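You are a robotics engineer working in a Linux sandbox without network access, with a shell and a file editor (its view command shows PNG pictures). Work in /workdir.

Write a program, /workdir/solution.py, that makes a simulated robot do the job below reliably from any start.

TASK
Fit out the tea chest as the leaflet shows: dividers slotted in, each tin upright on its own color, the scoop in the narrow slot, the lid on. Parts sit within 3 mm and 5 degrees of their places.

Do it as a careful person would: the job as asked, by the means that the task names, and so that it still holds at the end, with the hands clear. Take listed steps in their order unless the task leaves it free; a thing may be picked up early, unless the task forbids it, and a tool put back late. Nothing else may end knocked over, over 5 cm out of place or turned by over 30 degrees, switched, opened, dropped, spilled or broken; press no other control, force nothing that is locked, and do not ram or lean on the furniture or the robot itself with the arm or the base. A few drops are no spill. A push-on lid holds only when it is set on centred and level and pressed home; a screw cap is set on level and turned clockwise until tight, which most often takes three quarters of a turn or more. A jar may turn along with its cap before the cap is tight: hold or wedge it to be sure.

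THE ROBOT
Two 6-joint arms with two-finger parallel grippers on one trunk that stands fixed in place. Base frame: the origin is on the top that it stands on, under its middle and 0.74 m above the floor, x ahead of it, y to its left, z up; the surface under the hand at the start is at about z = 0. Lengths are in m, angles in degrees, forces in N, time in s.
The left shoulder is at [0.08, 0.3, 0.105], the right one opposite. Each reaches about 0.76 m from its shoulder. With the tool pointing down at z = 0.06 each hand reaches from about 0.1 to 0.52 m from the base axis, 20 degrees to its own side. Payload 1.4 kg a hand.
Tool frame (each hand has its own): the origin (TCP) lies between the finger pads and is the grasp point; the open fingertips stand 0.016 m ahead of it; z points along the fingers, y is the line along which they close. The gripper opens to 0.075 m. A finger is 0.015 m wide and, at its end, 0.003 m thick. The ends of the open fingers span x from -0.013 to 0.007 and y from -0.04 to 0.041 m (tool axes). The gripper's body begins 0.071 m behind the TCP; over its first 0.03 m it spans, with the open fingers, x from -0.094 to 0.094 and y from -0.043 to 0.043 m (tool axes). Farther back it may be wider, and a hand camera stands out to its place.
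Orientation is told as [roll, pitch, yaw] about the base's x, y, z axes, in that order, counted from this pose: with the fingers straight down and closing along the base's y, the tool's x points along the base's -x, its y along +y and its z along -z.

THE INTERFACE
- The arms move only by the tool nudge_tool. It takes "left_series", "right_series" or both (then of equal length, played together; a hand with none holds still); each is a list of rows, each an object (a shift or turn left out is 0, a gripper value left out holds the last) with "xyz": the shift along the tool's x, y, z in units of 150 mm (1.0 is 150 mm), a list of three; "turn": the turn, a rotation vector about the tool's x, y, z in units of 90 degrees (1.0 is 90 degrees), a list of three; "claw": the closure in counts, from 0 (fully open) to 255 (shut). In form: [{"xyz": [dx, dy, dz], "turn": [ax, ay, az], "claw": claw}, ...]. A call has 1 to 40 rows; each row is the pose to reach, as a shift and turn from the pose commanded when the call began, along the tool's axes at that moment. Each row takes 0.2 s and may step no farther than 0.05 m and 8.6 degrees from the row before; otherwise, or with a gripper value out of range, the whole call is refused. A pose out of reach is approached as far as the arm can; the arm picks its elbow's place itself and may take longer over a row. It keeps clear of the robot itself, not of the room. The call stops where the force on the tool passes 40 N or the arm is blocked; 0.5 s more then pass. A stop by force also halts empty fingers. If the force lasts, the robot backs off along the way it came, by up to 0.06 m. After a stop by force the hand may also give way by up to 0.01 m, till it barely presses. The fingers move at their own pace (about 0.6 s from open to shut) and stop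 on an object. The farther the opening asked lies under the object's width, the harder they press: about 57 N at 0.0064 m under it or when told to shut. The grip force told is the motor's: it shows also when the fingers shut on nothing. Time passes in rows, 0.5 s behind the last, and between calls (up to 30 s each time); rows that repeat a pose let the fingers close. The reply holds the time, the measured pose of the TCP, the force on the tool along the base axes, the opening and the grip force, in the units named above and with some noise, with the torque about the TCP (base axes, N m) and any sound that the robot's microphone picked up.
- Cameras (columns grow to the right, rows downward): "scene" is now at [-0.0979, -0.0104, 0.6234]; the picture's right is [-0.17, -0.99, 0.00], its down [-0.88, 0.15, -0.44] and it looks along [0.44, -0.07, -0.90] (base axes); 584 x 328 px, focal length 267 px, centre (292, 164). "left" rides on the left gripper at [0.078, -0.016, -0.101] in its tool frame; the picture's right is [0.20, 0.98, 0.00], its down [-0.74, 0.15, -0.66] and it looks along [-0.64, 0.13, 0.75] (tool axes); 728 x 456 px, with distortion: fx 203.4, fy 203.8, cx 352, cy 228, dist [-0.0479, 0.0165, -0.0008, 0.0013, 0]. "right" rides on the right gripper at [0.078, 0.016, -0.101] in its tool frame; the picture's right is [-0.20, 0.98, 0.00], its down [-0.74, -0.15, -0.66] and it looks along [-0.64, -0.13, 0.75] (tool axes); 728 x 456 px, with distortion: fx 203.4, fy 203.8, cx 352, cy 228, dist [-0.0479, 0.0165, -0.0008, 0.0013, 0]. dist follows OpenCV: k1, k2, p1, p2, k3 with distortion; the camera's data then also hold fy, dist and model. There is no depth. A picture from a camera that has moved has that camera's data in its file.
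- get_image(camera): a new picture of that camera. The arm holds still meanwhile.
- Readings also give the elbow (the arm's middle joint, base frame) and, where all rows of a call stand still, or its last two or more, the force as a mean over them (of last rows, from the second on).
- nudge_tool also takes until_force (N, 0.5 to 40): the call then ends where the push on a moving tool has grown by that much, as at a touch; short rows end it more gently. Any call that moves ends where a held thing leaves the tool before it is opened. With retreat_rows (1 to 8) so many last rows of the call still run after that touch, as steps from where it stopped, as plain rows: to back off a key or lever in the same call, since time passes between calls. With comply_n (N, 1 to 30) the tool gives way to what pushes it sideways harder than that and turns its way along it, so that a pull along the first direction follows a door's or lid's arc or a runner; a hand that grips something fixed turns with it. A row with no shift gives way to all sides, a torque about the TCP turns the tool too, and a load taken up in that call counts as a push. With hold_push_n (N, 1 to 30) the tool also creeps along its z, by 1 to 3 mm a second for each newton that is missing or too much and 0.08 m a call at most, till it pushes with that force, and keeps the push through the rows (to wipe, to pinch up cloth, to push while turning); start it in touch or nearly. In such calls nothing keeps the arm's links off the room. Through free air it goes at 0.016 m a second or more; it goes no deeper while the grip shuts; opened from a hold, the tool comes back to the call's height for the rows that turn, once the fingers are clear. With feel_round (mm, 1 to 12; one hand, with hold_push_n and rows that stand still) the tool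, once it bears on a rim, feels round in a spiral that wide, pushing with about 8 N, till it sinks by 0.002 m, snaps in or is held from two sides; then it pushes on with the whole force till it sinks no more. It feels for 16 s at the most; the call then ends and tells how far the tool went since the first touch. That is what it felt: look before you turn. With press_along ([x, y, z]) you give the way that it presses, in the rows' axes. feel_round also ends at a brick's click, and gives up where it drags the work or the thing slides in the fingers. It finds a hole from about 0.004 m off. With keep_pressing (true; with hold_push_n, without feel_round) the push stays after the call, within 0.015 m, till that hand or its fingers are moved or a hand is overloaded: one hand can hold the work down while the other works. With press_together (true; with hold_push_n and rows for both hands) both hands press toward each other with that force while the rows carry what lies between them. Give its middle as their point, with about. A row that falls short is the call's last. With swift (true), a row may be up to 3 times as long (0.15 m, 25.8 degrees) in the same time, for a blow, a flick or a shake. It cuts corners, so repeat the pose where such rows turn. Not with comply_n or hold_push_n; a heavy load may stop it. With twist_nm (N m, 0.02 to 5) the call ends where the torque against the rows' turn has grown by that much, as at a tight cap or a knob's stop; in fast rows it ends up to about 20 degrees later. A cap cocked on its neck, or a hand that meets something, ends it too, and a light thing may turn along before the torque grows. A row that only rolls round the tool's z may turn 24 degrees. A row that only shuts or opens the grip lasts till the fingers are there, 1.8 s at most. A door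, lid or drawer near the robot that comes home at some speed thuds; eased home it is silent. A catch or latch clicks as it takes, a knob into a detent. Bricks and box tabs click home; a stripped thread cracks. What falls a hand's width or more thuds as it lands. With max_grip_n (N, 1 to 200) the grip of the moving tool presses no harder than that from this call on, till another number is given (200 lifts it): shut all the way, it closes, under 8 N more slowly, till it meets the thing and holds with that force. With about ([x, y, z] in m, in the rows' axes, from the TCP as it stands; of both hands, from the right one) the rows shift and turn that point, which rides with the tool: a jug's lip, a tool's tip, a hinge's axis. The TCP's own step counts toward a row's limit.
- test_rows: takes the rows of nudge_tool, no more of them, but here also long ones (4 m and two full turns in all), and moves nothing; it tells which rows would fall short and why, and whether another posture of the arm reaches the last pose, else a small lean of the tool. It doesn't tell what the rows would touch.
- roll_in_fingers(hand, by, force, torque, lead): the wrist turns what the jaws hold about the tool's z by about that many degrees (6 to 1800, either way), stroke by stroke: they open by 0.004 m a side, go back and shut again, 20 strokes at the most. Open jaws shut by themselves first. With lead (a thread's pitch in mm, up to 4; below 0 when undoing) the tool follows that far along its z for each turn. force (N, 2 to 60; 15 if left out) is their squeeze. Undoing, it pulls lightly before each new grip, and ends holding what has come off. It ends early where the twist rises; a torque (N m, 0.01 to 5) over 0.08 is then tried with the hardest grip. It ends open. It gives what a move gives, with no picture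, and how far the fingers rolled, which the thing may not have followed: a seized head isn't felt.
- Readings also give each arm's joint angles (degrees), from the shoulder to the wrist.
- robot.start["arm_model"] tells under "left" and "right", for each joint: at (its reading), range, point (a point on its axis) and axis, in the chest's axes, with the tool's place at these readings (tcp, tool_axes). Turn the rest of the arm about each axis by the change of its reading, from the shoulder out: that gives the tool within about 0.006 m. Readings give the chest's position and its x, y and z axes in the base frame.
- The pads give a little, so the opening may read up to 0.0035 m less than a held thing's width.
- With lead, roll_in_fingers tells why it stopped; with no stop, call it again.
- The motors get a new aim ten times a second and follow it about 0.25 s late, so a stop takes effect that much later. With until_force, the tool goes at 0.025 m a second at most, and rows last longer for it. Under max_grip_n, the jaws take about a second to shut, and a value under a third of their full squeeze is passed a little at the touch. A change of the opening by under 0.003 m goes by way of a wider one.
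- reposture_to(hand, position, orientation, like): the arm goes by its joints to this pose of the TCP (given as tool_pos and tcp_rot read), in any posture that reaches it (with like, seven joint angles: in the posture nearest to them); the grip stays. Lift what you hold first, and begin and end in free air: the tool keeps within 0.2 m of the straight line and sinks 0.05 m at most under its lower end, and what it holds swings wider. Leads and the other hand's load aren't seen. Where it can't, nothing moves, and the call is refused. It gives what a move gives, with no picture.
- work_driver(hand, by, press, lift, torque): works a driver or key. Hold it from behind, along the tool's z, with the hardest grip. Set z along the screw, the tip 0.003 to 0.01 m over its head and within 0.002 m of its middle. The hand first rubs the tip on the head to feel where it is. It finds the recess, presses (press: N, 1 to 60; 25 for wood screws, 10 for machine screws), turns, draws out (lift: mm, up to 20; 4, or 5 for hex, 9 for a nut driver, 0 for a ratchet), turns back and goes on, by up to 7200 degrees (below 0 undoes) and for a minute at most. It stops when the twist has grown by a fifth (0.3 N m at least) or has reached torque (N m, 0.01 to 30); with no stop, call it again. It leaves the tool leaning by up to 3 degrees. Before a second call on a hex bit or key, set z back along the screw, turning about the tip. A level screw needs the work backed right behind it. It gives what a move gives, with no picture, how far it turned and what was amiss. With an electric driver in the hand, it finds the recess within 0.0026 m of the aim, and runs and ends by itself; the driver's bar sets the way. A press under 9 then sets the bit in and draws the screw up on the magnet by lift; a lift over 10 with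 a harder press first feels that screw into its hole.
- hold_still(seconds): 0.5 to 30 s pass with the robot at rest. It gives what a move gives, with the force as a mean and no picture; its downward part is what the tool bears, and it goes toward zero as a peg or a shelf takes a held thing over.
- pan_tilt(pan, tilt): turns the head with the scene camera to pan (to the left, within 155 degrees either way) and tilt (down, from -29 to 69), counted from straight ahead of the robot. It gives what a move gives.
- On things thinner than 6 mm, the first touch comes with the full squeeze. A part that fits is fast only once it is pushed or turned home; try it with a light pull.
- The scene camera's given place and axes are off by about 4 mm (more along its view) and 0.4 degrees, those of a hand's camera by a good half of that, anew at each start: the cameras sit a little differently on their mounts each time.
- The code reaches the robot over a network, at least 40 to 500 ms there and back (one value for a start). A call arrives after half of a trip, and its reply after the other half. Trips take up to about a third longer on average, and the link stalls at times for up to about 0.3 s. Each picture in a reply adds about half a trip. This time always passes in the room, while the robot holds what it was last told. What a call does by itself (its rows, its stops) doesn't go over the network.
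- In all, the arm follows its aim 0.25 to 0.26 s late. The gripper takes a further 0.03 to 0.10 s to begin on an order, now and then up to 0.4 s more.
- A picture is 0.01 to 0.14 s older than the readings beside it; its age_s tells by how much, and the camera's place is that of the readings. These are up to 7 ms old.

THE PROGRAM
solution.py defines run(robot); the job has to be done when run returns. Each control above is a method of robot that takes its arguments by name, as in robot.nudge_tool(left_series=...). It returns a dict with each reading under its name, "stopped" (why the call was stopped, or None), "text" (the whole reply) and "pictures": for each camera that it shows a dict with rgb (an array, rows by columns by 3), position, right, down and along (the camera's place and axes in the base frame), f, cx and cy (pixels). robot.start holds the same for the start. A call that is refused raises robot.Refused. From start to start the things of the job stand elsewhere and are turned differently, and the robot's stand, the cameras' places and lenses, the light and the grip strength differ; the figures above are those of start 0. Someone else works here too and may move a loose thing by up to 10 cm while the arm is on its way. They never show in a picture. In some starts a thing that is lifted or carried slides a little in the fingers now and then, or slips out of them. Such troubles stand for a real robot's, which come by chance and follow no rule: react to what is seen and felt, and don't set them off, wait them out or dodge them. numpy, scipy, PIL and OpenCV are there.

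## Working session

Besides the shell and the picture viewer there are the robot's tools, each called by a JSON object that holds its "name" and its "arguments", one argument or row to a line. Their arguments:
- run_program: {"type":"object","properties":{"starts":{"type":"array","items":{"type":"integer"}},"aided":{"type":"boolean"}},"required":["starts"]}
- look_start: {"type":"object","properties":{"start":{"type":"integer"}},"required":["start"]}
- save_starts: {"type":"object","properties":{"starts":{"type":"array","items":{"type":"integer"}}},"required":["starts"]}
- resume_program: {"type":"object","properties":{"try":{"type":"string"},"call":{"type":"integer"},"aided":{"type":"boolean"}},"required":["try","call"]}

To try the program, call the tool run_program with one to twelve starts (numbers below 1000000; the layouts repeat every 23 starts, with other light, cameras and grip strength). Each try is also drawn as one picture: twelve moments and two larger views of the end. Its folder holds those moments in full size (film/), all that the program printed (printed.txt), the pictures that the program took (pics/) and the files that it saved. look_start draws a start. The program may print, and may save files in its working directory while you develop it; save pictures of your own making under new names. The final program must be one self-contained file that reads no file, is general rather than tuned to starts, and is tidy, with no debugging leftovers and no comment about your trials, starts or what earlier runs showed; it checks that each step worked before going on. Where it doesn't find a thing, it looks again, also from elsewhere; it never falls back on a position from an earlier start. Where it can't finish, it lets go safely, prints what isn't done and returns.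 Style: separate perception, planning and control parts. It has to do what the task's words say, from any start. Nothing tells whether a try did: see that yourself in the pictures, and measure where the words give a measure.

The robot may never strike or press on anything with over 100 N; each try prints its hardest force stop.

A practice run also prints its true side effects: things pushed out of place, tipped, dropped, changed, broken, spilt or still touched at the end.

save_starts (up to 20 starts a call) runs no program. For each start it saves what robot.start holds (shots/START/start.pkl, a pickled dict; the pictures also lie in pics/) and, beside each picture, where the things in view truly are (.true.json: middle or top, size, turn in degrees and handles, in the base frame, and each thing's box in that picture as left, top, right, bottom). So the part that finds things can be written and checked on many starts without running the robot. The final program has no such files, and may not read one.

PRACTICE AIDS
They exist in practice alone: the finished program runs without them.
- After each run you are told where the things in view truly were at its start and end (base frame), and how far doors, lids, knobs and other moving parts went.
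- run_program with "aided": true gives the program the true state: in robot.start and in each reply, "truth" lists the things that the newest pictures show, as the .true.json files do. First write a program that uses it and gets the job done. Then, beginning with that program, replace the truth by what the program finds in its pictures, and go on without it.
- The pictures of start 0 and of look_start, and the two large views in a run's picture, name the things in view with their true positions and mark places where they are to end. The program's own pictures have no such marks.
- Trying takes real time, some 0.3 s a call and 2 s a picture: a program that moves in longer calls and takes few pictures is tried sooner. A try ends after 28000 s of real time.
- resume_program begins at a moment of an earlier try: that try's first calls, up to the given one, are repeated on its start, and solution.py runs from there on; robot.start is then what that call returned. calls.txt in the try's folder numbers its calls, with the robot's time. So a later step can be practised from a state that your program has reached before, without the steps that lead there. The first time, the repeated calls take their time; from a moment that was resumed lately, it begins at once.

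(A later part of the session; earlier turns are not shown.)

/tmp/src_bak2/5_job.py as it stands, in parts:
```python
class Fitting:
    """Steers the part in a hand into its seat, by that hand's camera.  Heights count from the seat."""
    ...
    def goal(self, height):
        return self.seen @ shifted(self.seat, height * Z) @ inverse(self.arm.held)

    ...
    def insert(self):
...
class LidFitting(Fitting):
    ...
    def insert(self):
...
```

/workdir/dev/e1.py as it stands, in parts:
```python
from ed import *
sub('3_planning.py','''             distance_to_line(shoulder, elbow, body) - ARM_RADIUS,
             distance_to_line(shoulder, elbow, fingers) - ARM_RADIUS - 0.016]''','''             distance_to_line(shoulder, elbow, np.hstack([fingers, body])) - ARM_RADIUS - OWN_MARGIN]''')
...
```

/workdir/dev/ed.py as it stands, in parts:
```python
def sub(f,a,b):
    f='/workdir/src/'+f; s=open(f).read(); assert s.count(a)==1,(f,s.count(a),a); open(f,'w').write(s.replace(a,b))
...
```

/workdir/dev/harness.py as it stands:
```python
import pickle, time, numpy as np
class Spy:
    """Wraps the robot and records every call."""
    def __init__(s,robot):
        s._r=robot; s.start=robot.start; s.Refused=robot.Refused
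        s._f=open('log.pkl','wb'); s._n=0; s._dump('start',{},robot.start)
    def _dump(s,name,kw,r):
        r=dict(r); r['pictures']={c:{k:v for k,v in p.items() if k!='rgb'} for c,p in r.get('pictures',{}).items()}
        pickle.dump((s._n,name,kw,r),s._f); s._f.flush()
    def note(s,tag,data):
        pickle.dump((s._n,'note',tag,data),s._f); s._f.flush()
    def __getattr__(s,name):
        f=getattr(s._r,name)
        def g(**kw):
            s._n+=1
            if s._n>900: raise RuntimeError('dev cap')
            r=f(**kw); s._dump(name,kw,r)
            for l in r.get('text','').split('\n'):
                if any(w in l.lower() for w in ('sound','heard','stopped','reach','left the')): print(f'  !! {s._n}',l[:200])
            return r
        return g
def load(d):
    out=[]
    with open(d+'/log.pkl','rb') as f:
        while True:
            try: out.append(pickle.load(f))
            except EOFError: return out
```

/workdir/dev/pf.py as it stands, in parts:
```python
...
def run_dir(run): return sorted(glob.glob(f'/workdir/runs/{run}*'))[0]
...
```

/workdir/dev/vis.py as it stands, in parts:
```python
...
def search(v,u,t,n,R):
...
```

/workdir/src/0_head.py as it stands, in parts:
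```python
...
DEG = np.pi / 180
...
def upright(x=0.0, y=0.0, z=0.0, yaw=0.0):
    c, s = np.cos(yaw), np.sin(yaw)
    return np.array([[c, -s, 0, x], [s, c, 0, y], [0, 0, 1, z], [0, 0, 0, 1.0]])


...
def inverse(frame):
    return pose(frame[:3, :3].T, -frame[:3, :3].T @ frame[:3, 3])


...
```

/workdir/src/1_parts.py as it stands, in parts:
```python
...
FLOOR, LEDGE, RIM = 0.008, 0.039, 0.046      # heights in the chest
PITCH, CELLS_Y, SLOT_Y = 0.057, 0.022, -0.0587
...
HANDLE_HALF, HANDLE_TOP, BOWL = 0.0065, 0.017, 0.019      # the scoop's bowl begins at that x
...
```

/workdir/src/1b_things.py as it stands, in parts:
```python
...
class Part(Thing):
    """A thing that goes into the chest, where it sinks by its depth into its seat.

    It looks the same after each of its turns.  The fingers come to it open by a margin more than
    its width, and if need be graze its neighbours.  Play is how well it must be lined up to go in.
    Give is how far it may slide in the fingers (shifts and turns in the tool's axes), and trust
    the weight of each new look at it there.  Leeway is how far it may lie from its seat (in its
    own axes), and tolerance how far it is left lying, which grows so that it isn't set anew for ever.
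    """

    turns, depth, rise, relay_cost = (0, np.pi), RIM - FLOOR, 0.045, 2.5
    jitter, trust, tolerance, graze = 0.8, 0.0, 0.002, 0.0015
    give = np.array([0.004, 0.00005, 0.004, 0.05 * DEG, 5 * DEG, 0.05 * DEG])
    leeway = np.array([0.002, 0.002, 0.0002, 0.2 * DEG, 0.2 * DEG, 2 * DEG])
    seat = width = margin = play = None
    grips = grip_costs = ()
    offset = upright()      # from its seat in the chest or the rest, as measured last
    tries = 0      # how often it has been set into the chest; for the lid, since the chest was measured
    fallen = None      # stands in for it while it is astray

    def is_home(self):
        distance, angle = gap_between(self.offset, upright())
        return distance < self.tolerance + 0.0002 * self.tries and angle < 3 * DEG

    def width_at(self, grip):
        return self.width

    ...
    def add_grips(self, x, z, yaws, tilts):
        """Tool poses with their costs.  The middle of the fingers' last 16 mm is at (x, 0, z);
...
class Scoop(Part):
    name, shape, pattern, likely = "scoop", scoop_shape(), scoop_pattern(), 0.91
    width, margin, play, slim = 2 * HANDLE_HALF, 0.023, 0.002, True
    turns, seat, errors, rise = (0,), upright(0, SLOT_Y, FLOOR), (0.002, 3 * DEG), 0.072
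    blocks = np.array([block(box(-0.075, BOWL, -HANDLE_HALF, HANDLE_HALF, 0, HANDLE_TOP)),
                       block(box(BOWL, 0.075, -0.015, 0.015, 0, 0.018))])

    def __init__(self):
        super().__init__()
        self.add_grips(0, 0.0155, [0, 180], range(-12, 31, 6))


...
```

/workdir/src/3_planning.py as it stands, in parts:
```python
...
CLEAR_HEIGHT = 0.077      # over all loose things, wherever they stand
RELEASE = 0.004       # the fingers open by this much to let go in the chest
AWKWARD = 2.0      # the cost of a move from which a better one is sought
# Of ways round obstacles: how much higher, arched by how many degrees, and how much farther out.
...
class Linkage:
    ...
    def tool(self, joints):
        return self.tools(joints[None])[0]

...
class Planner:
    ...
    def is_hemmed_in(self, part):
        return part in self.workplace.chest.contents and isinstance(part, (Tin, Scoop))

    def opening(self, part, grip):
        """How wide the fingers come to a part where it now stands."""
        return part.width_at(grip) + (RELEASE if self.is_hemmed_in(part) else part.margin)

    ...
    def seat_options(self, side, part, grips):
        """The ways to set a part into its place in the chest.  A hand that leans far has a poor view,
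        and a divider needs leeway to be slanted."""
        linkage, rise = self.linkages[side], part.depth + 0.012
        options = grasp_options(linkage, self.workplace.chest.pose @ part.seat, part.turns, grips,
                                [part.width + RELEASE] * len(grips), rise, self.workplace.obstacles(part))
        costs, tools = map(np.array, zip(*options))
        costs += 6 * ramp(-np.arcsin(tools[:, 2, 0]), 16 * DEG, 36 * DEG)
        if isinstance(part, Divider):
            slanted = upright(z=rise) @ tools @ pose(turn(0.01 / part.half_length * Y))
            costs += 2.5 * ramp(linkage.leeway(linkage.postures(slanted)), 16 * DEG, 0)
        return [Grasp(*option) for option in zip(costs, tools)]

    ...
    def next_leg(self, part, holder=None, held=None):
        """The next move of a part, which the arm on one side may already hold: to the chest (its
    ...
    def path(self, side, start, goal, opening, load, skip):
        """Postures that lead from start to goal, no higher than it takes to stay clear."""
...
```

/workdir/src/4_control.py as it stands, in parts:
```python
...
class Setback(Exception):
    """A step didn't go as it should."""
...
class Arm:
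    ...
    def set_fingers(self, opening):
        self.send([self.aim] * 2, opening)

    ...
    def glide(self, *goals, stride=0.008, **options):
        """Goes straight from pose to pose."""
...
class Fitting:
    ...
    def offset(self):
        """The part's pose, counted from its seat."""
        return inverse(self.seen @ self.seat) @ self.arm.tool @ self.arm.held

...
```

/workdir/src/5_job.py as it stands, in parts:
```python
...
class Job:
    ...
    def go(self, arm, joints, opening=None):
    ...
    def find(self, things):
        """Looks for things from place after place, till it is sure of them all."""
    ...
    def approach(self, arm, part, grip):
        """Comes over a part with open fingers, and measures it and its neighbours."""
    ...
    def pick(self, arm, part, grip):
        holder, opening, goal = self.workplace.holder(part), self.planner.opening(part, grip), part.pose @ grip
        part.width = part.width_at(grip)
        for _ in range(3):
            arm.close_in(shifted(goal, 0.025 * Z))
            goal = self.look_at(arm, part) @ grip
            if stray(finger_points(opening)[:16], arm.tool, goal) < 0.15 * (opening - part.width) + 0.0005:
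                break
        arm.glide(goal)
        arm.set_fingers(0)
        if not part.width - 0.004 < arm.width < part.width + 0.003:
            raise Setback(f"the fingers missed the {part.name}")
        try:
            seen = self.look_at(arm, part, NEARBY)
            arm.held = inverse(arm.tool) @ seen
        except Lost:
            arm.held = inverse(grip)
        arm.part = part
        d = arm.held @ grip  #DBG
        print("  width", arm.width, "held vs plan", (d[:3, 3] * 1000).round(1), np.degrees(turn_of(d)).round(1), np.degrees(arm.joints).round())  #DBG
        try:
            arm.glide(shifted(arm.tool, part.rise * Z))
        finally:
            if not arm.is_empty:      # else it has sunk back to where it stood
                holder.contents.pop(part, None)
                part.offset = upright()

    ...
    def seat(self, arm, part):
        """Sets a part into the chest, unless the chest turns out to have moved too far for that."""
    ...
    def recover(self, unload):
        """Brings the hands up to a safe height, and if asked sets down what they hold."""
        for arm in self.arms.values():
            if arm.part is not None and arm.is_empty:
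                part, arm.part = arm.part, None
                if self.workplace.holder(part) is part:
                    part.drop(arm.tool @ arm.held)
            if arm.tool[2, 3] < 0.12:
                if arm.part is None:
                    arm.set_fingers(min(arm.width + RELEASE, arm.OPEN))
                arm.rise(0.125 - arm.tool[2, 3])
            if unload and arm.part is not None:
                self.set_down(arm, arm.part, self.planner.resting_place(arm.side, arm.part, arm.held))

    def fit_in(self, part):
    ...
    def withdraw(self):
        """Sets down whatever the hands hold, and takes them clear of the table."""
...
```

```bash
cd /workdir/dev; cp -r ../src /tmp/src_bak16; cat ed.py; grep -n "RELEASE" ../src/*.py; cat > /tmp/e.py <<'E'
from ed import *
sub('1b_things.py','''    It looks the same after each of its turns.  The fingers come to it open by a margin more than
    its width, and if need be graze its neighbours.  Play is how well it must be lined up to go in.
''','''    It looks the same after each of its turns.  The fingers come to it open by a margin more than
    its width, and if need be graze its neighbours; between the chest's walls they open by its
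    release only.  Play is how well it must be lined up to go in.
''')
sub('1b_things.py','''    jitter, trust, tolerance, graze = 0.8, 0.0, 0.002, 0.0015
''','''    jitter, trust, tolerance, graze, release = 0.8, 0.0, 0.002, 0.0015, 0.004
''')
sub('1b_things.py','''    turns, seat, errors, rise = (0,), upright(0, SLOT_Y, FLOOR), (0.002, 3 * DEG), 0.072
''','''    turns, seat, errors, rise = (0,), upright(0, SLOT_Y, FLOOR), (0.002, 3 * DEG), 0.072
    tolerance, graze, release = 0.0025, 0.005, 0.006
''')
sub('1b_things.py','self.add_grips(0, 0.0155, [0, 180]','self.add_grips(0, HANDLE_TOP, [0, 180]')
sub('3_planning.py','''RELEASE = 0.004       # the fingers open by this much to let go in the chest
''','')
sub('3_planning.py','(RELEASE if self.is_hemmed_in(part)','(part.release if self.is_hemmed_in(part)')
sub('3_planning.py','[part.width + RELEASE]','[part.width + part.release]')
sub('5_job.py','arm.width + RELEASE','arm.width + Part.release')
sub('5_job.py','''        arm.glide(goal)
        arm.set_fingers(0)
''','''        arm.glide(goal)
        if self.planner.is_hemmed_in(part) and arm.tool[2, 3] > goal[2, 3] + 0.004:
            part.tries += 1
            raise Setback(f"a finger has come down on the {part.name}")
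        arm.set_fingers(0)
''')
sub('1b_things.py','''    tries = 0      # how often it has been set into the chest; for the lid, since the chest was measured
''','''    tries = 0      # to get it right in the chest; for the lid, since the chest was measured
''')
E
PYTHONPATH=.:$PYTHONPATH python3 /tmp/e.py; python3 lint.py
cat > exp_rel.py <<'E'
"""practice only: taking the scoop anew from its slot"""
from lib import *
import lib
def main(robot):
    job=Job(robot); w=job.workplace; part=w.scoop
    job.find([job.chest,w.lid,w.rest,*w.tins,w.scoop])
    off={'y':0}
    gd0=Fitting.go_down
    def go_down(self):
        if not gd0(self): return False
        if off['y']:
            keep=self.seat; self.seat=keep@upright(0,off['y']); gd0(self); self.seat=keep
        return True
    Fitting.go_down=go_down
    job.fit_in(part)
    Scoop.tolerance=0.02
    for k in range(9):
        off['y']=[0.003,0,0,-0.003,0,0][k%6]
        print('== MODE',int(off['y']!=0))
        for t in range(4):
            try:
                leg=job.planner.next_leg(part); a=job.arms[leg.side]; g=inverse(part.pose)@leg.start
                job.approach(a,part,g); print('FROM',(part.offset[:3,3]*1000).round(1)); job.pick(a,part,g); job.seat(a,part); break
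            except Setback as e:
                print('SETBACK',e); job.recover(True)
    job.withdraw()
E
cat > ../solution.py <<'E'
import sys; sys.path.insert(0,'/workdir/dev')
import debug, exp_rel
def run(robot): debug.go(robot, exp_rel.main)
E
```

```text
def sub(f,a,b):
    f='/workdir/src/'+f; s=open(f).read(); assert s.count(a)==1,(f,s.count(a),a); open(f,'w').write(s.replace(a,b))
def between(f,a,b,new):
    f='/workdir/src/'+f; s=open(f).read(); assert s.count(a)==1,(f,s.count(a),a); i=s.index(a); j=s.index(b,i+1) if b else len(s); open(f,'w').write(s[:i]+new+s[j:])
../src/3_planning.py:7:RELEASE = 0.004       # the fingers open by this much to let go in the chest
../src/3_planning.py:186:        return part.width_at(grip) + (RELEASE if self.is_hemmed_in(part) else part.margin)
../src/3_planning.py:199:                                [part.width + RELEASE] * len(grips), rise, self.workplace.obstacles(part))
../src/5_job.py:286:                    arm.set_fingers(min(arm.width + RELEASE, arm.OPEN))
unused local scan score
unused local scan score
unused arg width_at grip
unused arg width_at self
unused arg enter attempt
never given loop spacing
never given divider_shape top_notches
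never given divider_shape bottom_notches
never given hidden_by slack
never given lump_outlines spacing
prints [(2543, 'print(f"While withdrawing, {error}.")'), (2556, 'print(f"Stopped, as {error}.")'), (2559, 'print(f"Not in place: {\', \'.join(part.name for part in self.to_do())}.")')]
2564 lines
```

{"name": "run_program", "arguments": {
  "starts": [304,315,322,317,320,314]
}}

```text
start 304: the program ran to its end; ended at 642 s after 343 calls; force stops 31, the hardest at 60 N; side effects: none; picture: runs/056_start304/film.png
truly, at the start (base frame, m): tea chest middle [0.275, 0.008, 0.023], turned 172.0 degrees; long divider middle [0.246, -0.233, 0.027], turned -98.0 degrees; short divider middle [0.21, -0.228, 0.027], turned -98.0 degrees; short divider middle [0.175, -0.223, 0.027], turned -98.0 degrees; red tea tin middle [0.404, 0.284, 0.03], turned 77.0 degrees; green tea tin middle [0.496, 0.354, 0.03], turned 1.0 degrees; blue tea tin middle [0.437, -0.026, 0.03], turned 153.0 degrees; yellow tea tin middle [0.527, 0.282, 0.03], turned -6.0 degrees; purple tea tin middle [0.356, 0.181, 0.03], turned -25.0 degrees; black tea tin middle [0.158, 0.183, 0.03], turned 100.0 degrees; tea scoop middle [0.25, 0.207, 0.009], turned -71.0 degrees; tea chest lid middle [0.406, -0.251, 0.032], turned -89.0 degrees; divider rest middle [0.21, -0.228, 0.01], turned -98.0 degrees; large tier middle [0.42, 0.52, 0.017], turned -90.0 degrees; small tier middle [0.255, 0.51, 0.017], turned -90.0 degrees; candelabra arm middle [0.349, -0.616, 0.051], turned 0.0 degrees
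truly, at the end (base frame, m): tea chest middle [0.272, 0.008, 0.023], turned 173.0 degrees; long divider middle [0.246, -0.233, 0.027], turned -98.0 degrees; short divider middle [0.21, -0.228, 0.027], turned -98.0 degrees; short divider middle [0.175, -0.223, 0.027], turned -98.0 degrees; red tea tin middle [0.404, 0.284, 0.03], turned 77.0 degrees; green tea tin middle [0.496, 0.354, 0.03], turned 1.0 degrees; blue tea tin middle [0.437, -0.026, 0.03], turned 153.0 degrees; yellow tea tin middle [0.527, 0.282, 0.03], turned -6.0 degrees; purple tea tin middle [0.356, 0.181, 0.03], turned -25.0 degrees; black tea tin middle [0.158, 0.183, 0.03], turned 100.0 degrees; tea scoop middle [0.278, 0.065, 0.017], turned 173.0 degrees; tea chest lid middle [0.406, -0.251, 0.032], turned -89.0 degrees

start 315: the program ran to its end; ended at 349 s after 181 calls; force stops 0; side effects: none; picture: runs/056_start315/film.png
truly, at the start (base frame, m): tea chest middle [0.353, 0.109, 0.023], turned 10.0 degrees; long divider middle [0.277, -0.175, 0.027], turned -90.0 degrees; short divider middle [0.241, -0.175, 0.027], turned -90.0 degrees; short divider middle [0.205, -0.174, 0.027], turned -90.0 degrees; red tea tin middle [0.161, 0.308, 0.03], turned -136.0 degrees; green tea tin middle [0.5, 0.485, 0.03], turned 81.0 degrees; blue tea tin middle [0.247, -0.043, 0.03], turned 175.0 degrees; yellow tea tin middle [0.381, 0.473, 0.03], turned 109.0 degrees; purple tea tin middle [0.256, 0.354, 0.03], turned 104.0 degrees; black tea tin middle [0.456, 0.365, 0.03], turned -43.0 degrees; tea scoop middle [0.36, 0.314, 0.009], turned 85.0 degrees; tea chest lid middle [0.41, -0.14, 0.032], turned 83.0 degrees; candelabra arm middle [0.349, -0.516,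 0.051], turned 0.0 degrees; divider rest middle [0.241, -0.175, 0.01], turned -90.0 degrees; candelabra arm middle [0.349, -0.563, 0.051], turned 0.0 degrees; leaflet middle [0.619, 0.12, 0.133], turned -90.0 degrees
truly, at the end (base frame, m): tea chest middle [0.354, 0.107, 0.023], turned 10.0 degrees; long divider middle [0.277, -0.175, 0.027], turned -90.0 degrees; short divider middle [0.241, -0.175, 0.027], turned -90.0 degrees; short divider middle [0.205, -0.174, 0.027], turned -90.0 degrees; red tea tin middle [0.161, 0.308, 0.03], turned -136.0 degrees; green tea tin middle [0.5, 0.485, 0.03], turned 81.0 degrees; blue tea tin middle [0.247, -0.043, 0.03], turned 175.0 degrees; yellow tea tin middle [0.381, 0.473, 0.03], turned 109.0 degrees; purple tea tin middle [0.256, 0.354, 0.03], turned 104.0 degrees; black tea tin middle [0.456, 0.365, 0.03], turned -43.0 degrees; tea scoop middle [0.363, 0.05, 0.017], turned 9.0 degrees; tea chest lid middle [0.41, -0.14, 0.032], turned 83.0 degrees

start 322: the program ran to its end; ended at 329 s after 181 calls; force stops 0; side effects: none; picture: runs/056_start322/film.png
truly, at the start (base frame, m): tea chest middle [0.235, -0.176, 0.023], turned 91.0 degrees; long divider middle [0.226, -0.417, 0.027], turned -87.0 degrees; short divider middle [0.19, -0.419, 0.027], turned -87.0 degrees; short divider middle [0.154, -0.421, 0.027], turned -87.0 degrees; red tea tin middle [0.317, -0.002, 0.03], turned -50.0 degrees; green tea tin middle [0.071, 0.092, 0.03], turned -37.0 degrees; blue tea tin middle [0.302, 0.17, 0.03], turned -17.0 degrees; yellow tea tin middle [0.427, 0.166, 0.03], turned 22.0 degrees; purple tea tin middle [0.067, -0.091, 0.03], turned 161.0 degrees; black tea tin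 middle [0.403, -0.082, 0.03], turned 121.0 degrees; tea scoop middle [0.215, 0.107, 0.009], turned 108.0 degrees; tea chest lid middle [0.37, -0.385, 0.032], turned -90.0 degrees; large tier middle [0.37, 0.37, 0.017], turned -90.0 degrees; small tier middle [0.205, 0.36, 0.017], turned -90.0 degrees; leaflet middle [0.569, -0.13, 0.133], turned -90.0 degrees; medium tier middle [0.39, 0.535, 0.017], turned -90.0 degrees
truly, at the end (base frame, m): tea chest middle [0.238, -0.175, 0.023], turned 91.0 degrees; long divider middle [0.226, -0.417, 0.027], turned -87.0 degrees; short divider middle [0.19, -0.419, 0.027], turned -87.0 degrees; short divider middle [0.154, -0.421, 0.027], turned -87.0 degrees; red tea tin middle [0.317, -0.002, 0.03], turned -50.0 degrees; green tea tin middle [0.071, 0.092, 0.03], turned -37.0 degrees; blue tea tin middle [0.302, 0.17, 0.03], turned -17.0 degrees; yellow tea tin middle [0.427, 0.166, 0.03], turned 22.0 degrees; purple tea tin middle [0.067, -0.091, 0.03], turned 161.0 degrees; black tea tin middle [0.403, -0.082, 0.03], turned 121.0 degrees; tea scoop middle [0.296, -0.175, 0.017], turned 91.0 degrees; tea chest lid middle [0.37, -0.385, 0.032], turned -90.0 degrees

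start 317: the program ran to its end; ended at 373 s after 210 calls; force stops 0; side effects: none; picture: runs/056_start317/film.png
truly, at the start (base frame, m): tea chest middle [0.36, 0.035, 0.023], turned -103.0 degrees; long divider middle [0.205, -0.154, 0.027], turned -93.0 degrees; short divider middle [0.169, -0.152, 0.027], turned -93.0 degrees; short divider middle [0.133, -0.15, 0.027], turned -93.0 degrees; red tea tin middle [0.369, 0.255, 0.03], turned 52.0 degrees; green tea tin middle [0.538, 0.311, 0.03], turned 2.0 degrees; blue tea tin middle [0.158, -0.041, 0.03], turned 3.0 degrees; yellow tea tin middle [0.324, 0.38, 0.03], turned -47.0 degrees; purple tea tin middle [0.134, 0.133, 0.03], turned -6.0 degrees; black tea tin middle [0.447, 0.268, 0.03], turned -176.0 degrees; tea scoop middle [0.24, 0.224, 0.009], turned -176.0 degrees; tea chest lid middle [0.404, -0.221, 0.032], turned -86.0 degrees; large tier middle [0.42, 0.52, 0.017], turned -90.0 degrees; small tier middle [0.255, 0.51, 0.017], turned -90.0 degrees; divider rest middle [0.169, -0.152, 0.01], turned -93.0 degrees; candelabra arm middle [0.349, -0.616, 0.051], turned 0.0 degrees
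truly, at the end (base frame, m): tea chest middle [0.36, 0.034, 0.023], turned -103.0 degrees; long divider middle [0.205, -0.154, 0.027], turned -93.0 degrees; short divider middle [0.169, -0.152, 0.027], turned -93.0 degrees; short divider middle [0.133, -0.15, 0.027], turned -93.0 degrees; red tea tin middle [0.369, 0.255, 0.03], turned 52.0 degrees; green tea tin middle [0.538, 0.311, 0.03], turned 2.0 degrees; blue tea tin middle [0.158, -0.041, 0.03], turned 3.0 degrees; yellow tea tin middle [0.324, 0.38, 0.03], turned -47.0 degrees; purple tea tin middle [0.134, 0.133, 0.03], turned -6.0 degrees; black tea tin middle [0.447, 0.268, 0.03], turned -176.0 degrees; tea scoop middle [0.303, 0.049, 0.017], turned -101.0 degrees; tea chest lid middle [0.404, -0.221, 0.032], turned -86.0 degrees

start 320: the program ran to its end; ended at 298 s after 144 calls; force stops 0; side effects: none; picture: runs/056_start320/film.png
truly, at the start (base frame, m): tea chest middle [0.223, 0.115, 0.023], turned -144.0 degrees; long divider middle [0.289, -0.158, 0.027], turned -86.0 degrees; short divider middle [0.253, -0.161, 0.027], turned -86.0 degrees; short divider middle [0.217, -0.164, 0.027], turned -86.0 degrees; red tea tin middle [0.333, 0.489, 0.03], turned -109.0 degrees; green tea tin middle [0.359, 0.327, 0.03], turned -158.0 degrees; blue tea tin middle [0.223, 0.338, 0.03], turned 135.0 degrees; yellow tea tin middle [0.463, 0.316, 0.03], turned -127.0 degrees; purple tea tin middle [0.418, 0.417, 0.03], turned -91.0 degrees; black tea tin middle [0.433, 0.08, 0.03], turned 172.0 degrees; tea chest lid middle [0.467, -0.223, 0.032], turned -14.0 degrees; candelabra arm middle [0.349, -0.516, 0.051], turned 0.0 degrees; divider rest middle [0.253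, -0.161, 0.01], turned -86.0 degrees; leaflet middle [0.619, 0.12, 0.133], turned -90.0 degrees; candelabra arm middle [0.349, -0.563, 0.051], turned 0.0 degrees; candelabra arm middle [0.349, -0.61, 0.051], turned 0.0 degrees
truly, at the end (base frame, m): tea chest middle [0.23, 0.112, 0.023], turned -145.0 degrees; long divider middle [0.289, -0.158, 0.027], turned -86.0 degrees; short divider middle [0.253, -0.161, 0.027], turned -86.0 degrees; short divider middle [0.217, -0.164, 0.027], turned -86.0 degrees; red tea tin middle [0.333, 0.489, 0.03], turned -109.0 degrees; green tea tin middle [0.359, 0.327, 0.03], turned -158.0 degrees; blue tea tin middle [0.223, 0.338, 0.03], turned 135.0 degrees; yellow tea tin middle [0.463, 0.316, 0.03], turned -127.0 degrees; purple tea tin middle [0.418, 0.417, 0.03], turned -91.0 degrees; black tea tin middle [0.433, 0.08, 0.03], turned 172.0 degrees; tea scoop middle [0.196, 0.16, 0.017], turned -145.0 degrees; tea chest lid middle [0.467, -0.223, 0.032], turned -14.0 degrees

start 314: the program ran to its end; ended at 396 s after 250 calls; force stops 0; side effects: none; picture: runs/056_start314/film.png
truly, at the start (base frame, m): tea chest middle [0.245, -0.281, 0.023], turned -9.0 degrees; long divider middle [0.223, -0.568, 0.027], turned -116.0 degrees; short divider middle [0.191, -0.552, 0.027], turned -116.0 degrees; short divider middle [0.158, -0.536, 0.027], turned -116.0 degrees; red tea tin middle [0.568, 0.038, 0.03], turned 155.0 degrees; green tea tin middle [0.469, 0.09, 0.03], turned -117.0 degrees; blue tea tin middle [0.372, -0.127, 0.03], turned 138.0 degrees; yellow tea tin middle [0.447, -0.204, 0.03], turned -172.0 degrees; purple tea tin middle [0.088, -0.077, 0.03], turned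 127.0 degrees; black tea tin middle [0.235, -0.059, 0.03], turned 83.0 degrees; tea scoop middle [0.37, -0.003, 0.009], turned 170.0 degrees; tea chest lid middle [0.413, -0.56, 0.032], turned -88.0 degrees; large tier middle [0.42, 0.22, 0.017], turned -90.0 degrees; medium tier middle [0.44, 0.385, 0.017], turned -90.0 degrees; crown middle [0.275, 0.315, 0.011], turned -90.0 degrees; small tier middle [0.255, 0.21, 0.017], turned -90.0 degrees
truly, at the end (base frame, m): tea chest middle [0.245, -0.282, 0.023], turned -10.0 degrees; long divider middle [0.223, -0.568, 0.027], turned -116.0 degrees; short divider middle [0.191, -0.552, 0.027], turned -116.0 degrees; short divider middle [0.158, -0.536, 0.027], turned -116.0 degrees; red tea tin middle [0.568, 0.038, 0.03], turned 155.0 degrees; green tea tin middle [0.469, 0.09, 0.03], turned -117.0 degrees; blue tea tin middle [0.372, -0.127, 0.03], turned 138.0 degrees; yellow tea tin middle [0.447, -0.204, 0.03], turned -172.0 degrees; purple tea tin middle [0.088, -0.077, 0.03], turned 127.0 degrees; black tea tin middle [0.235, -0.059, 0.03], turned 83.0 degrees; tea scoop middle [0.234, -0.339, 0.017], turned -10.0 degrees; tea chest lid middle [0.413, -0.56, 0.032], turned -88.0 degrees
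```

```bash
cd /workdir; cp dev/baseline_052.py solution.py; cd runs; for r in 056_*; do echo "## $r"; grep -E "MODE|FROM|PLACED|SETBACK|Traceback|Error" $r/trace.txt | sed -E 's/PLACED \[([^]]*)\].*/P(\1)/; s/== MODE/\nM/; s/SETBACK the (left|right) arm was stopped: stopped in row ([0-9]+).*/STOP\2/; s/SETBACK a finger.*/TOP/; s/SETBACK the fingers missed.*/MISS/; s/FROM/F/; s/  */ /g; s/\[ /[/' | tr '\n' ' ' | sed 's/ M /\nM /g' | cut -c1-220; echo; done
```

```text
## 056_start304
 P(-0.09 -1.24 0.08) 
M 1 F [-0.1 -1.2 0.1]  P(0.04 2.38 0.11) 
M 0 F [0. 2.3 0.2] SETBACK the scoop slipped out F [0. 0. 0.] STOP4 F [0. 0. 0.] STOP4 F [0. 0. 0.] STOP4 
M 0 F [0. 0. 0.] STOP4 F [0. 0. 0.] STOP4 F [0. 0. 0.] STOP4 F [0. 0. 0.] STOP4 
M 1 F [0. 0. 0.] STOP4 F [0. 0. 0.] STOP4 F [0. 0. 0.] STOP4 F [0. 0. 0.] STOP4 
M 0 F [0. 0. 0.] STOP4 F [0. 0. 0.] STOP4 F [0. 0. 0.] STOP4 F [0. 0. 0.] STOP4 
M 0 F [0. 0. 0.] STOP4 F [0. 0. 0.] STOP5 F [0. 0. 0.] STOP5 F [0. 0. 0.] STOP4 
M 1 F [0. 0. 0.] STOP4 F [0. 0. 0.] STOP5 F [0. 0. 0.] STOP4 F [0. 0. 0.] STOP5 
M 0 F [0. 0. 0.] STOP4 F [0. 0. 0.] STOP5 F [0. 0. 0.] STOP5 F [0. 0. 0.] STOP4 
M 0 F [0. 0. 0.] STOP5 F [0. 0. 0.] STOP5 F [0. 0. 0.] STOP5 F [0. 0. 0.] STOP4 

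## 056_start314
 P(-1.21 0.05 0.02) 
M 1 F [-1.4 0.2 -0. ]  P(-0.69 1.42 -0.09) 
M 0 F [-0.6 1.6 -0.1]  P( 0.96 0.25 -0.06) 
M 0 F [1. 0.5 -0.1]  P(-1.91 -0.07 -0.11) 
M 1 F [-1.8 0.1 -0.2]  P(-0.39 -2.38 -0.01) 
M 0 F [-0.3 -2.3 -0.1]  P(-0.47 -0.56 0.02) 
M 0 F [0.6 -0.1 0. ]  P(-3.41 0.36 0.04) 
M 1 F [-4.4 0.5 0.1] SETBACK the scoop isn't where it was SETBACK a place is out of the arm's reach SETBACK a place is out of the arm's reach SETBACK a place is out of the arm's reach 
M 0 SETBACK a place is out of the arm's reach SETBACK a place is out of the arm's reach SETBACK a place is out of the arm's reach SETBACK a place is out of the arm's reach 
M 0 SETBACK a place is out of the arm's reach SETBACK a place is out of the arm's reach SETBACK a place is out of the arm's reach SETBACK a place is out of the arm's reach 

## 056_start315
 P( 0.21 -0.12 -0.01) 
M 1 F [0.1 -0.1 -0.1]  P( 0.15 2.15 -0.08) 
M 0 F [0.1 2. -0.1]  P( 0.6 -1.08 -0.03) 
M 0 F [0.6 -1.1 -0.1]  P(-0.76 0.28 0.03) 
M 1 F [-0.6 -0.3 -0. ]  P(-0.47 -2.13 -0.04) 
M 0 F [-0.4 -2.1 -0.1]  P(-3.83 0.84 -0.07) 
M 0 SETBACK a place is out of the arm's reach SETBACK a place is out of the arm's reach SETBACK a place is out of the arm's reach SETBACK a place is out of the arm's reach 
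M 1 SETBACK a place is out of the arm's reach SETBACK a place is out of the arm's reach SETBACK a place is out of the arm's reach SETBACK a place is out of the arm's reach 
M 0 SETBACK a place is out of the arm's reach SETBACK a place is out of the arm's reach SETBACK a place is out of the arm's reach SETBACK a place is out of the arm's reach 
M 0 SETBACK a place is out of the arm's reach SETBACK a place is out of the arm's reach SETBACK a place is out of the arm's reach SETBACK a place is out of the arm's reach 

## 056_start317
 P(-0.74 -0.66 -0.07) 
M 1 F [-0.6 -0.1 -0.1]  P(0.18 2.73 0.08) 
M 0 F [0.3 2.6 0.1]  P( 0.69 -0.1 0.01) 
M 0 F [0.5 -0.2 -0. ]  P(-0.25 -0.09 0.06) 
M 1 F [-0. 0.3 0.1]  P( 0.18 -1.52 -0.03) 
M 0 F [0.1 -2.1 -0.1]  P(-0.96 -0.18 0.03) 
M 0 F [-0.9 -0.1 -0.1] SETBACK the scoop isn't where it was SETBACK a place is out of the arm's reach SETBACK a place is out of the arm's reach SETBACK a place is out of the arm's reach 
M 1 SETBACK a place is out of the arm's reach SETBACK a place is out of the arm's reach SETBACK a place is out of the arm's reach SETBACK a place is out of the arm's reach 
M 0 SETBACK a place is out of the arm's reach SETBACK a place is out of the arm's reach SETBACK a place is out of the arm's reach SETBACK a place is out of the arm's reach 
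M 0 SETBACK a place is out of the arm's reach SETBACK a place is out of the arm's reach SETBACK a place is out of the arm's reach SETBACK a place is out of the arm's reach 

## 056_start320
 P(-0.83 -0.81 -0.05) 
M 1 F [-0.8 -0.7 -0.1]  P(-0.14 2.18 -0.02) 
M 0 F [-0.2 2.1 -0. ] TOP F [-0.1 2.7 -0. ] TOP F [0.3 3. -0. ] TOP F [-0.2 3.5 -0.1] TOP 
M 0 F [0.1 4.1 -0.2]  P(-0.47 -0.11 0.02) 
M 1 F [-0.7 -0.2 -0.1]  P(-1.59 -0.53 -0.03) 
M 0 F [-3.3 -0.3 -0.1] SETBACK the scoop isn't where it was SETBACK a place is out of the arm's reach SETBACK a place is out of the arm's reach SETBACK a place is out of the arm's reach 
M 0 SETBACK a place is out of the arm's reach SETBACK a place is out of the arm's reach SETBACK a place is out of the arm's reach SETBACK a place is out of the arm's reach 
M 1 SETBACK a place is out of the arm's reach SETBACK a place is out of the arm's reach SETBACK a place is out of the arm's reach SETBACK a place is out of the arm's reach 
M 0 SETBACK a place is out of the arm's reach SETBACK a place is out of the arm's reach SETBACK a place is out of the arm's reach SETBACK a place is out of the arm's reach 
M 0 SETBACK a place is out of the arm's reach SETBACK a place is out of the arm's reach SETBACK a place is out of the arm's reach SETBACK a place is out of the arm's reach 

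## 056_start322
 P(-0.89 0.36 -0.15) 
M 1 F [-0.9 0.4 -0.2]  P(-0.64 1.23 0.02) 
M 0 F [-0.5 1.5 0.1]  P(-0.44 -1.02 0.04) 
M 0 F [-0.4 -1. 0. ]  P(-0.57 -0.46 0.03) 
M 1 F [-0.6 -0.3 -0.1]  P(-0.51 -2.6 -0. ) 
M 0 F [-0.5 -2.4 -0.1]  P(-2.34 0.56 -0. ) 
M 0 F [-2.9 0.9 0. ] SETBACK the scoop isn't where it was SETBACK a place is out of the arm's reach SETBACK a place is out of the arm's reach SETBACK a place is out of the arm's reach 
M 1 SETBACK a place is out of the arm's reach SETBACK a place is out of the arm's reach SETBACK a place is out of the arm's reach SETBACK a place is out of the arm's reach 
M 0 SETBACK a place is out of the arm's reach SETBACK a place is out of the arm's reach SETBACK a place is out of the arm's reach SETBACK a place is out of the arm's reach 
M 0 SETBACK a place is out of the arm's reach SETBACK a place is out of the arm's reach SETBACK a place is out of the arm's reach SETBACK a place is out of the arm's reach 
```

```bash
cd /workdir/dev; cat > t98.py <<'E'
from lib import *
import harness,re
run=sys.argv[1]; a,b=map(int,sys.argv[2:4]); s=sys.argv[4]
L=harness.load(run_dir(run))
for n,name,kw,r in L:
    if a<=n<=b and name=='nudge_tool':
        print(n,len(kw.get(s+'_series',[])),[x.get('claw') for x in kw.get(s+'_series',[])[:1]],r.get(s+'_tool_pos'),r.get(s+'_tcp_rot'),'w',r.get(s+'_width'),'F',r.get(s+'_contact_force'),r.get(s+'_grip_force'))
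E
grep -n -E "MODE|FROM|SETBACK|within|plan|width" ../runs/056_start320/trace.txt | sed -n 4,42p | cut -c1-130; grep -n -B22 -m1 "slipped out" ../runs/056_start304/trace.txt | cut -c1-170; grep -n "def fit_shape" -A42 ../src/2_perception.py
```

```text
28:    [031] scoop within sup 0.84 n 110 [-0.83 -0.81 -0.05] [0.1 0.  0.4]
30:== MODE 1
31:  plan scoop 1  11.28
33:    [033] scoop within sup 0.86 n 111 [-0.84 -0.74 -0.09] [0.2 0.1 0.4]
34:FROM [-0.8 -0.7 -0.1]
36:    [035] scoop within sup 0.82 n 103 [-0.8  -0.81 -0.12] [0.2 0.1 0.3]
38:    [037] scoop within sup 0.87 n 109 [-0.8  -0.76 -0.14] [0.2 0.1 0.3]
40:    [040] scoop within sup 0.86 n 80 [-0.67  0.47 -0.22] [ 0.1  0.1 -0.2]
41:  width 0.013 held vs plan [0.5 0.1 0.3] [-0.8 -0.2  0.2] [-31. -10. 136.  54.   0. -67.]
63:    [058] scoop within sup 0.78 n 107 [-0.14  2.18 -0.02] [0.  0.  0.5]
65:== MODE 0
66:  plan scoop 1  11.41
68:    [060] scoop within sup 0.85 n 114 [-0.22  2.09 -0.02] [ 0.1 -0.   0.5]
69:FROM [-0.2  2.1 -0. ]
71:    [062] scoop within sup 0.83 n 106 [-0.15  2.25 -0.  ] [ 0.2 -0.   0.5]
73:    [064] scoop within sup 0.87 n 114 [-0.12  2.23  0.01] [ 0.2 -0.1  0.5]
74:SETBACK a finger has come down on the scoop
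75:  plan scoop 1  11.28
77:    [069] scoop within sup 0.88 n 111 [-0.09  2.68 -0.  ] [ 0.4 -0.1 -0.2]
78:FROM [-0.1  2.7 -0. ]
80:    [071] scoop within sup 0.89 n 111 [0.03 2.95 0.  ] [ 0.4 -0.1 -0.4]
81:SETBACK a finger has come down on the scoop
82:  plan scoop 1  14.27
84:    [076] scoop within sup 0.89 n 127 [ 0.32  3.05 -0.02] [ 0.5 -0.2 -0.6]
85:FROM [ 0.3  3.  -0. ]
87:    [078] scoop within sup 0.79 n 100 [ 0.39  3.12 -0.03] [ 0.5 -0.2 -0.6]
88:SETBACK a finger has come down on the scoop
89:  plan scoop 1  14.94
91:    [083] scoop within sup 0.84 n 115 [-0.16  3.45 -0.08] [ 0.5 -0.2 -2.7]
92:FROM [-0.2  3.5 -0.1]
94:    [085] scoop within sup 0.77 n 104 [-0.13  3.57 -0.15] [ 0.4 -0.2 -2.8]
95:SETBACK a finger has come down on the scoop
96:== MODE 0
97:  plan scoop 1  17.3
99:    [090] scoop within sup 0.79 n 75 [ 0.09  4.14 -0.17] [ 0.3 -0.1 -3.7]
100:FROM [ 0.1  4.1 -0.2]
102:    [092] scoop within sup 0.73 n 58 [ 0.08  4.31 -0.15] [ 0.2 -0.1 -3.3]
104:    [094] scoop within sup 0.86 n 66 [ 0.15  4.11 -0.12] [ 0.2 -0.  -3.6]
106:    [097] scoop within sup 1.00 n 50 [-0.17  2.13 -0.06] [ 0.   0.  -3.5]
78-    [075] chest r0 sup 0.93 n 850 d [-0.2  0.3  0.1] [ 0.1 -0.   0. ]
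79-    [075] scoop within sup 0.88 n 106 [0.05 3.04 0.18] [ 0.3 -0.2 -0.2]
80-    [077] chest r0 sup 0.92 n 849 d [-0.   0.   0.1] [-0.  -0.1 -0.1]
81-    [077] scoop within sup 0.94 n 121 [0.08 3.47 0.17] [ 0.3 -0.2 -0.7]
82-    [080] chest r0 sup 0.91 n 772 d [ 0.4  0.5 -0.1] [ 0.1 -0.1 -0. ]
83-    [080] scoop within sup 0.11 n 7 [0.67 3.86 0.2 ] [ 0.3 -0.2 -0.1]
84-  width 0.0129 held vs plan [0. 0. 0.] [0. 0. 0.] [-40.  24.  97.  60.   1. -31.]
85-  seat [-40.  24.  97.  59.   0. -32.]
86-    [083] held 0.41 n 49 | 0.67 n 69 [-1.2 -0.  -0.3] [ 0.  -1.2 -0. ] | 0.85 n 81 [-2.2  0.   1.2] [-0.  -0.4  0. ]
87-     MOVED 1
88-    [083] chest r0 sup 0.88 n 875 d [-0.6 -0.8  0.1] [0.  0.  0.2]
89-    [085] held 0.63 n 68 | 0.83 n 80 [-0.7  0.   0.1] [ 0.  -0.4  0. ] | 0.76 n 74 [-0.9  0.   1.4] [0. 1. 0.]
90-     MOVED 1
91-    [085] chest r0 sup 0.89 n 875 d [ 0.3  0.1 -0.3] [ 0.  -0.1 -0. ]
92-    [087] held 0.84 n 84 | 0.83 n 83 [-0.1  0.   0.3] [0.  0.4 0. ] | 0.92 n 88 [-0.2  0.   1.1] [0.  1.2 0. ]
93-    [087] chest r0 sup 0.91 n 873 d [ 0.3  0.3 -0.2] [ 0.  -0.1 -0.1]
94-   line [-0.53 -0.49  0.62] [-0.21  0.08  0.01] top 0.8 chest [276.3   6. ] 171.7
95-    [089] held 0.81 n 75 | 0.83 n 76 [-0.  -0.   0.4] [0.  0.5 0. ] | 0.86 n 78 [-0.2  0.   1.5] [0.  1.7 0. ]
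96-    [089] chest r0 sup 0.92 n 848 d [ 0.4  0.5 -0.3] [ 0. -0. -0.]
97-   sink 20 [ 0.21 -0.36 -0.11] [ 0.3  -0.02 -0.12] top -0.0 chest [275.9   5.8] 171.7
98-  !! 90 stopped in row 7 (left hand): the held thing left the tool; the commanded pose is now the measured one
99-   touch: stopped in row 7 (left hand): the held thing left the tool; the commanded pose is now the measured one
100:SETBACK the scoop slipped out
185:def fit_shape(view, shape, guess, spread, radii=(6, 4, 2.5, 1.5, 1.5), pivot=None, start=None,
186-              blocked=None, walls=None):
187-    """Moves a shape till its edges lie on those in the picture.
188-
189-    spread holds how far it may be from the guess (three shifts, three turns, in the axes of the
190-    pivot); start is the first such offset to try; walls, a pose with boxes, may hide edges.
191-    The support of the result is the share of the visible edges that were found in place, with
192-    those that run along each of the shape's axes counting alike.
193-    """
194-    pivot = guess if pivot is None else pivot
195-    stiffness = np.diag(1 / np.square(spread))
196-    offset = np.zeros(6) if start is None else np.array(start, float)
197-    link, eye = inverse(pivot) @ guess, view.pose[:3, 3]
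198-
199-    def placed():
200-        return pivot @ pose(turn(offset[3:]), offset[:3]) @ link
201-
202-    for radius in radii:
203-        frame = placed()
204-        edges = shape.edges[~hidden_by(shape.solids, shape.edges[:, :3], carry(inverse(frame), eye))]
205-        edges = np.vstack([edges, lump_outlines(view, shape, frame)])
206-        places = carry(frame, edges[:, :3])
207-        seen = view.shows(places, blocked)
208-        if walls is not None:
209-            back = inverse(walls[0])
210-            seen &= ~hidden_by(walls[1], carry(back, places), carry(back, eye))
211-        if seen.sum() < 12:
212-            return Fit(guess, 0.0, 0)
213-        edges, places = edges[seen], places[seen]
214-        found, normal, contrast = match_edges(view, edges, frame, radius)
215-        trust = ramp(contrast, 0.015, 0.1)
216-        here = view.pixels(places)
217-        pull = np.stack([((view.pixels(places + 1e-5 * axis) - here) * normal).sum(1) / 1e-5
218-                         for axis in pivot[:3, :3].T], 1)
219-        arms = carry(inverse(pivot), places) - offset[:3]
220-        jacobian = np.hstack([pull, np.cross(arms, pull)])
221-        misfit = ((here - found) * normal).sum(1)
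222-        for scale in (0.8, 0.5, 0.35, 0.35):
223-            weight = trust / (1 + (misfit / (scale * radius)) ** 2) ** 2 / (0.3 * radius) ** 2
224-            change = -np.linalg.solve(jacobian.T @ (jacobian * weight[:, None]) + stiffness,
225-                                      jacobian.T @ (weight * misfit) + stiffness @ offset)
226-            offset += change
227-            misfit += jacobian @ change
```

```bash
cd /workdir/dev; cat > t100.py <<'E'
import glob,re,os,numpy as np
n=0
for d in sorted(glob.glob('/workdir/runs/04[2-9]*')+glob.glob('/workdir/runs/05[0-6]*')):
    f=d+'/trace.txt'
    if not os.path.exists(f): continue
    L=open(f).read().split('\n'); cur=''
    for i,l in enumerate(L):
        if l.startswith('  plan'): cur=' '.join(l.split()[1:3])
        if 'MOVED 1.6' in l:
            h=[x for x in L[i-2:i] if ' held ' in x][-1].split('|')[2]
            v=np.array(re.search(r'\[([^\]]*)\]',h)[1].split(),float)
            if np.abs(v).max()>2 and 'fallen' not in cur: print(os.path.basename(d),cur,re.sub(' +',' ',h))
        if 'slipped out' in l and 'SETBACK' in l and d.split('/')[-1][:3] not in('046','048','050','051'): print(os.path.basename(d),cur,'OUT')
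E
python3 t100.py | tail -50; sed -n 227,242p ../src/2_perception.py
```

```text
042_start126 long divider  0.85 n 94 [ 1.4 -0. 4.9] [ 0. 5.5 -0. ]
042_start133 long divider  0.72 n 85 [-0.2 0.1 9.9] [-0. 1.8 0.1]
042_start136 long divider  0.76 n 55 [ 0.7 0. -4.3] [-0. 6.5 0. ]
042_start149 long divider  0.63 n 58 [-0.4 0. -2.6] [-0. -1. 0.]
042_start159 long divider  0.84 n 81 [ 7.5 0.1 -0.5] [ 0. -0.2 0. ]
043_start177 long divider  0.85 n 75 [ 3.9 -0. 3.7] [ 0. -0.3 -0. ]
043_start177 long divider  0.75 n 77 [ 0.8 -0. 5.1] [-0. -0.3 -0. ]
043_start177 second short  0.51 n 68 [-4.3 0. 1.2] [ 0. 13. -0.]
044_start184 scoop -1  0.81 n 48 [ 0.5 -0. 7.3] [ 0. 5.2 -0. ]
044_start194 first short  0.78 n 68 [ 2.3 -0. 4.1] [0. 3.5 0. ]
046_start185 purple tin  0.71 n 54 [ 0.7 -0. 13.4] [ 0. 0.7 -0. ]
047_start200 scoop 1  0.86 n 42 [-0.8 -0. -5.1] [ 0. 3.9 -0. ]
047_start200 scoop 1  0.98 n 49 [-0.4 -0. 8.1] [ 0. 3.3 -0. ]
047_start200 lid -1  0.96 n 213 [-0.6 0.1 -2.8] [ 3.6 -10.8 -1.4]
047_start200 lid -1  0.90 n 221 [-1. 0.3 -3.1] [-0.8 0.5 -0. ]
047_start200 lid -1  0.90 n 224 [-0.9 -0.1 -2.9] [-3.7 0.2 1. ]
047_start200 lid -1  0.89 n 220 [-0.9 0.1 -3.1] [-0.9 0.6 0. ]
047_start200 lid -1  0.93 n 226 [-0.9 0.3 -3.4] [-1.2 0.6 0.2]
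047_start201 scoop 1  0.82 n 78 [-0.1 0.1 3.6] [-0. 1.7 0.1]
047_start202 yellow tin OUT
050_start220 first short  0.89 n 53 [-0.7 0. -3. ] [ 0. -3.4 0. ]
050_start227 long divider  0.72 n 81 [ 0. -0. 7.2] [-0. -0.9 -0. ]
051_start233 long divider  0.86 n 93 [-0.2 0. 8.4] [ 0. -2.8 0. ]
051_start235 red tin  0.63 n 22 [-1.7 0. 6.6] [0. 1.7 0. ]
053_start313 scoop -1  0.84 n 82 [ 0.1 0. -3.3] [ 0. -4.6 0. ]
053_start315 long divider  0.87 n 71 [ 0.5 -0. 4.7] [-0. -0.2 -0. ]
053_start316 scoop 1  0.83 n 78 [-0. 0. 4.] [-0. 1.6 0. ]
054_start317 scoop 1  0.83 n 40 [-0. 0. -3.9] [-0. 0.2 -0. ]
054_start317 scoop 1  0.98 n 50 [-0.7 -0. 4.8] [ 0. 4. -0.]
055_start315 scoop 1  0.82 n 41 [ 0. 0. -2.8] [-0. -0.4 0. ]
055_start322 scoop -1  0.72 n 34 [ 0.6 -0. -3. ] [ 0. -5.3 0. ]
056_start304 scoop 1 OUT
056_start314 scoop -1  0.89 n 47 [ 0.6 -0. 3.2] [ 0. -3.7 -0. ]
056_start314 scoop -1  0.92 n 44 [-6.6 -0. 3.4] [ 0. 2.1 -0. ]
056_start317 scoop 1  0.65 n 31 [-2.3 0. 0.9] [-0. 3.2 -0. ]
            misfit += jacobian @ change
    agreeing = (np.abs(misfit) < 0.7) & (contrast > 0.03)
    runs = np.abs(edges[:, 3:6]).argmax(1)
    return Fit(placed(), np.average(agreeing, weights=np.minimum(1, 30 / np.bincount(runs)[runs])), agreeing.sum())


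def scan(view, pattern, area, step, yaws, count, taken, blocked=None):
    """Slides a pattern over an area of the table (least and greatest x and y).  A pattern lists
    likenesses, each with a weight and the spots where it's expected.  Gives the best scores
    with their poses, away from the places that are taken by obstacles."""
    pad = int(max(np.hypot(*points.T[:2]).max() for _, _, points in pattern) / step) + 2
    xs, ys = (np.arange(low - pad * step, high + (pad + 0.5) * step, step) for low, high in area)
    sights, layers = {}, []
    for name, weight, points in pattern:
        levels = np.round(points[:, 2] / 0.002) * 0.002
        for z in np.unique(levels):
```

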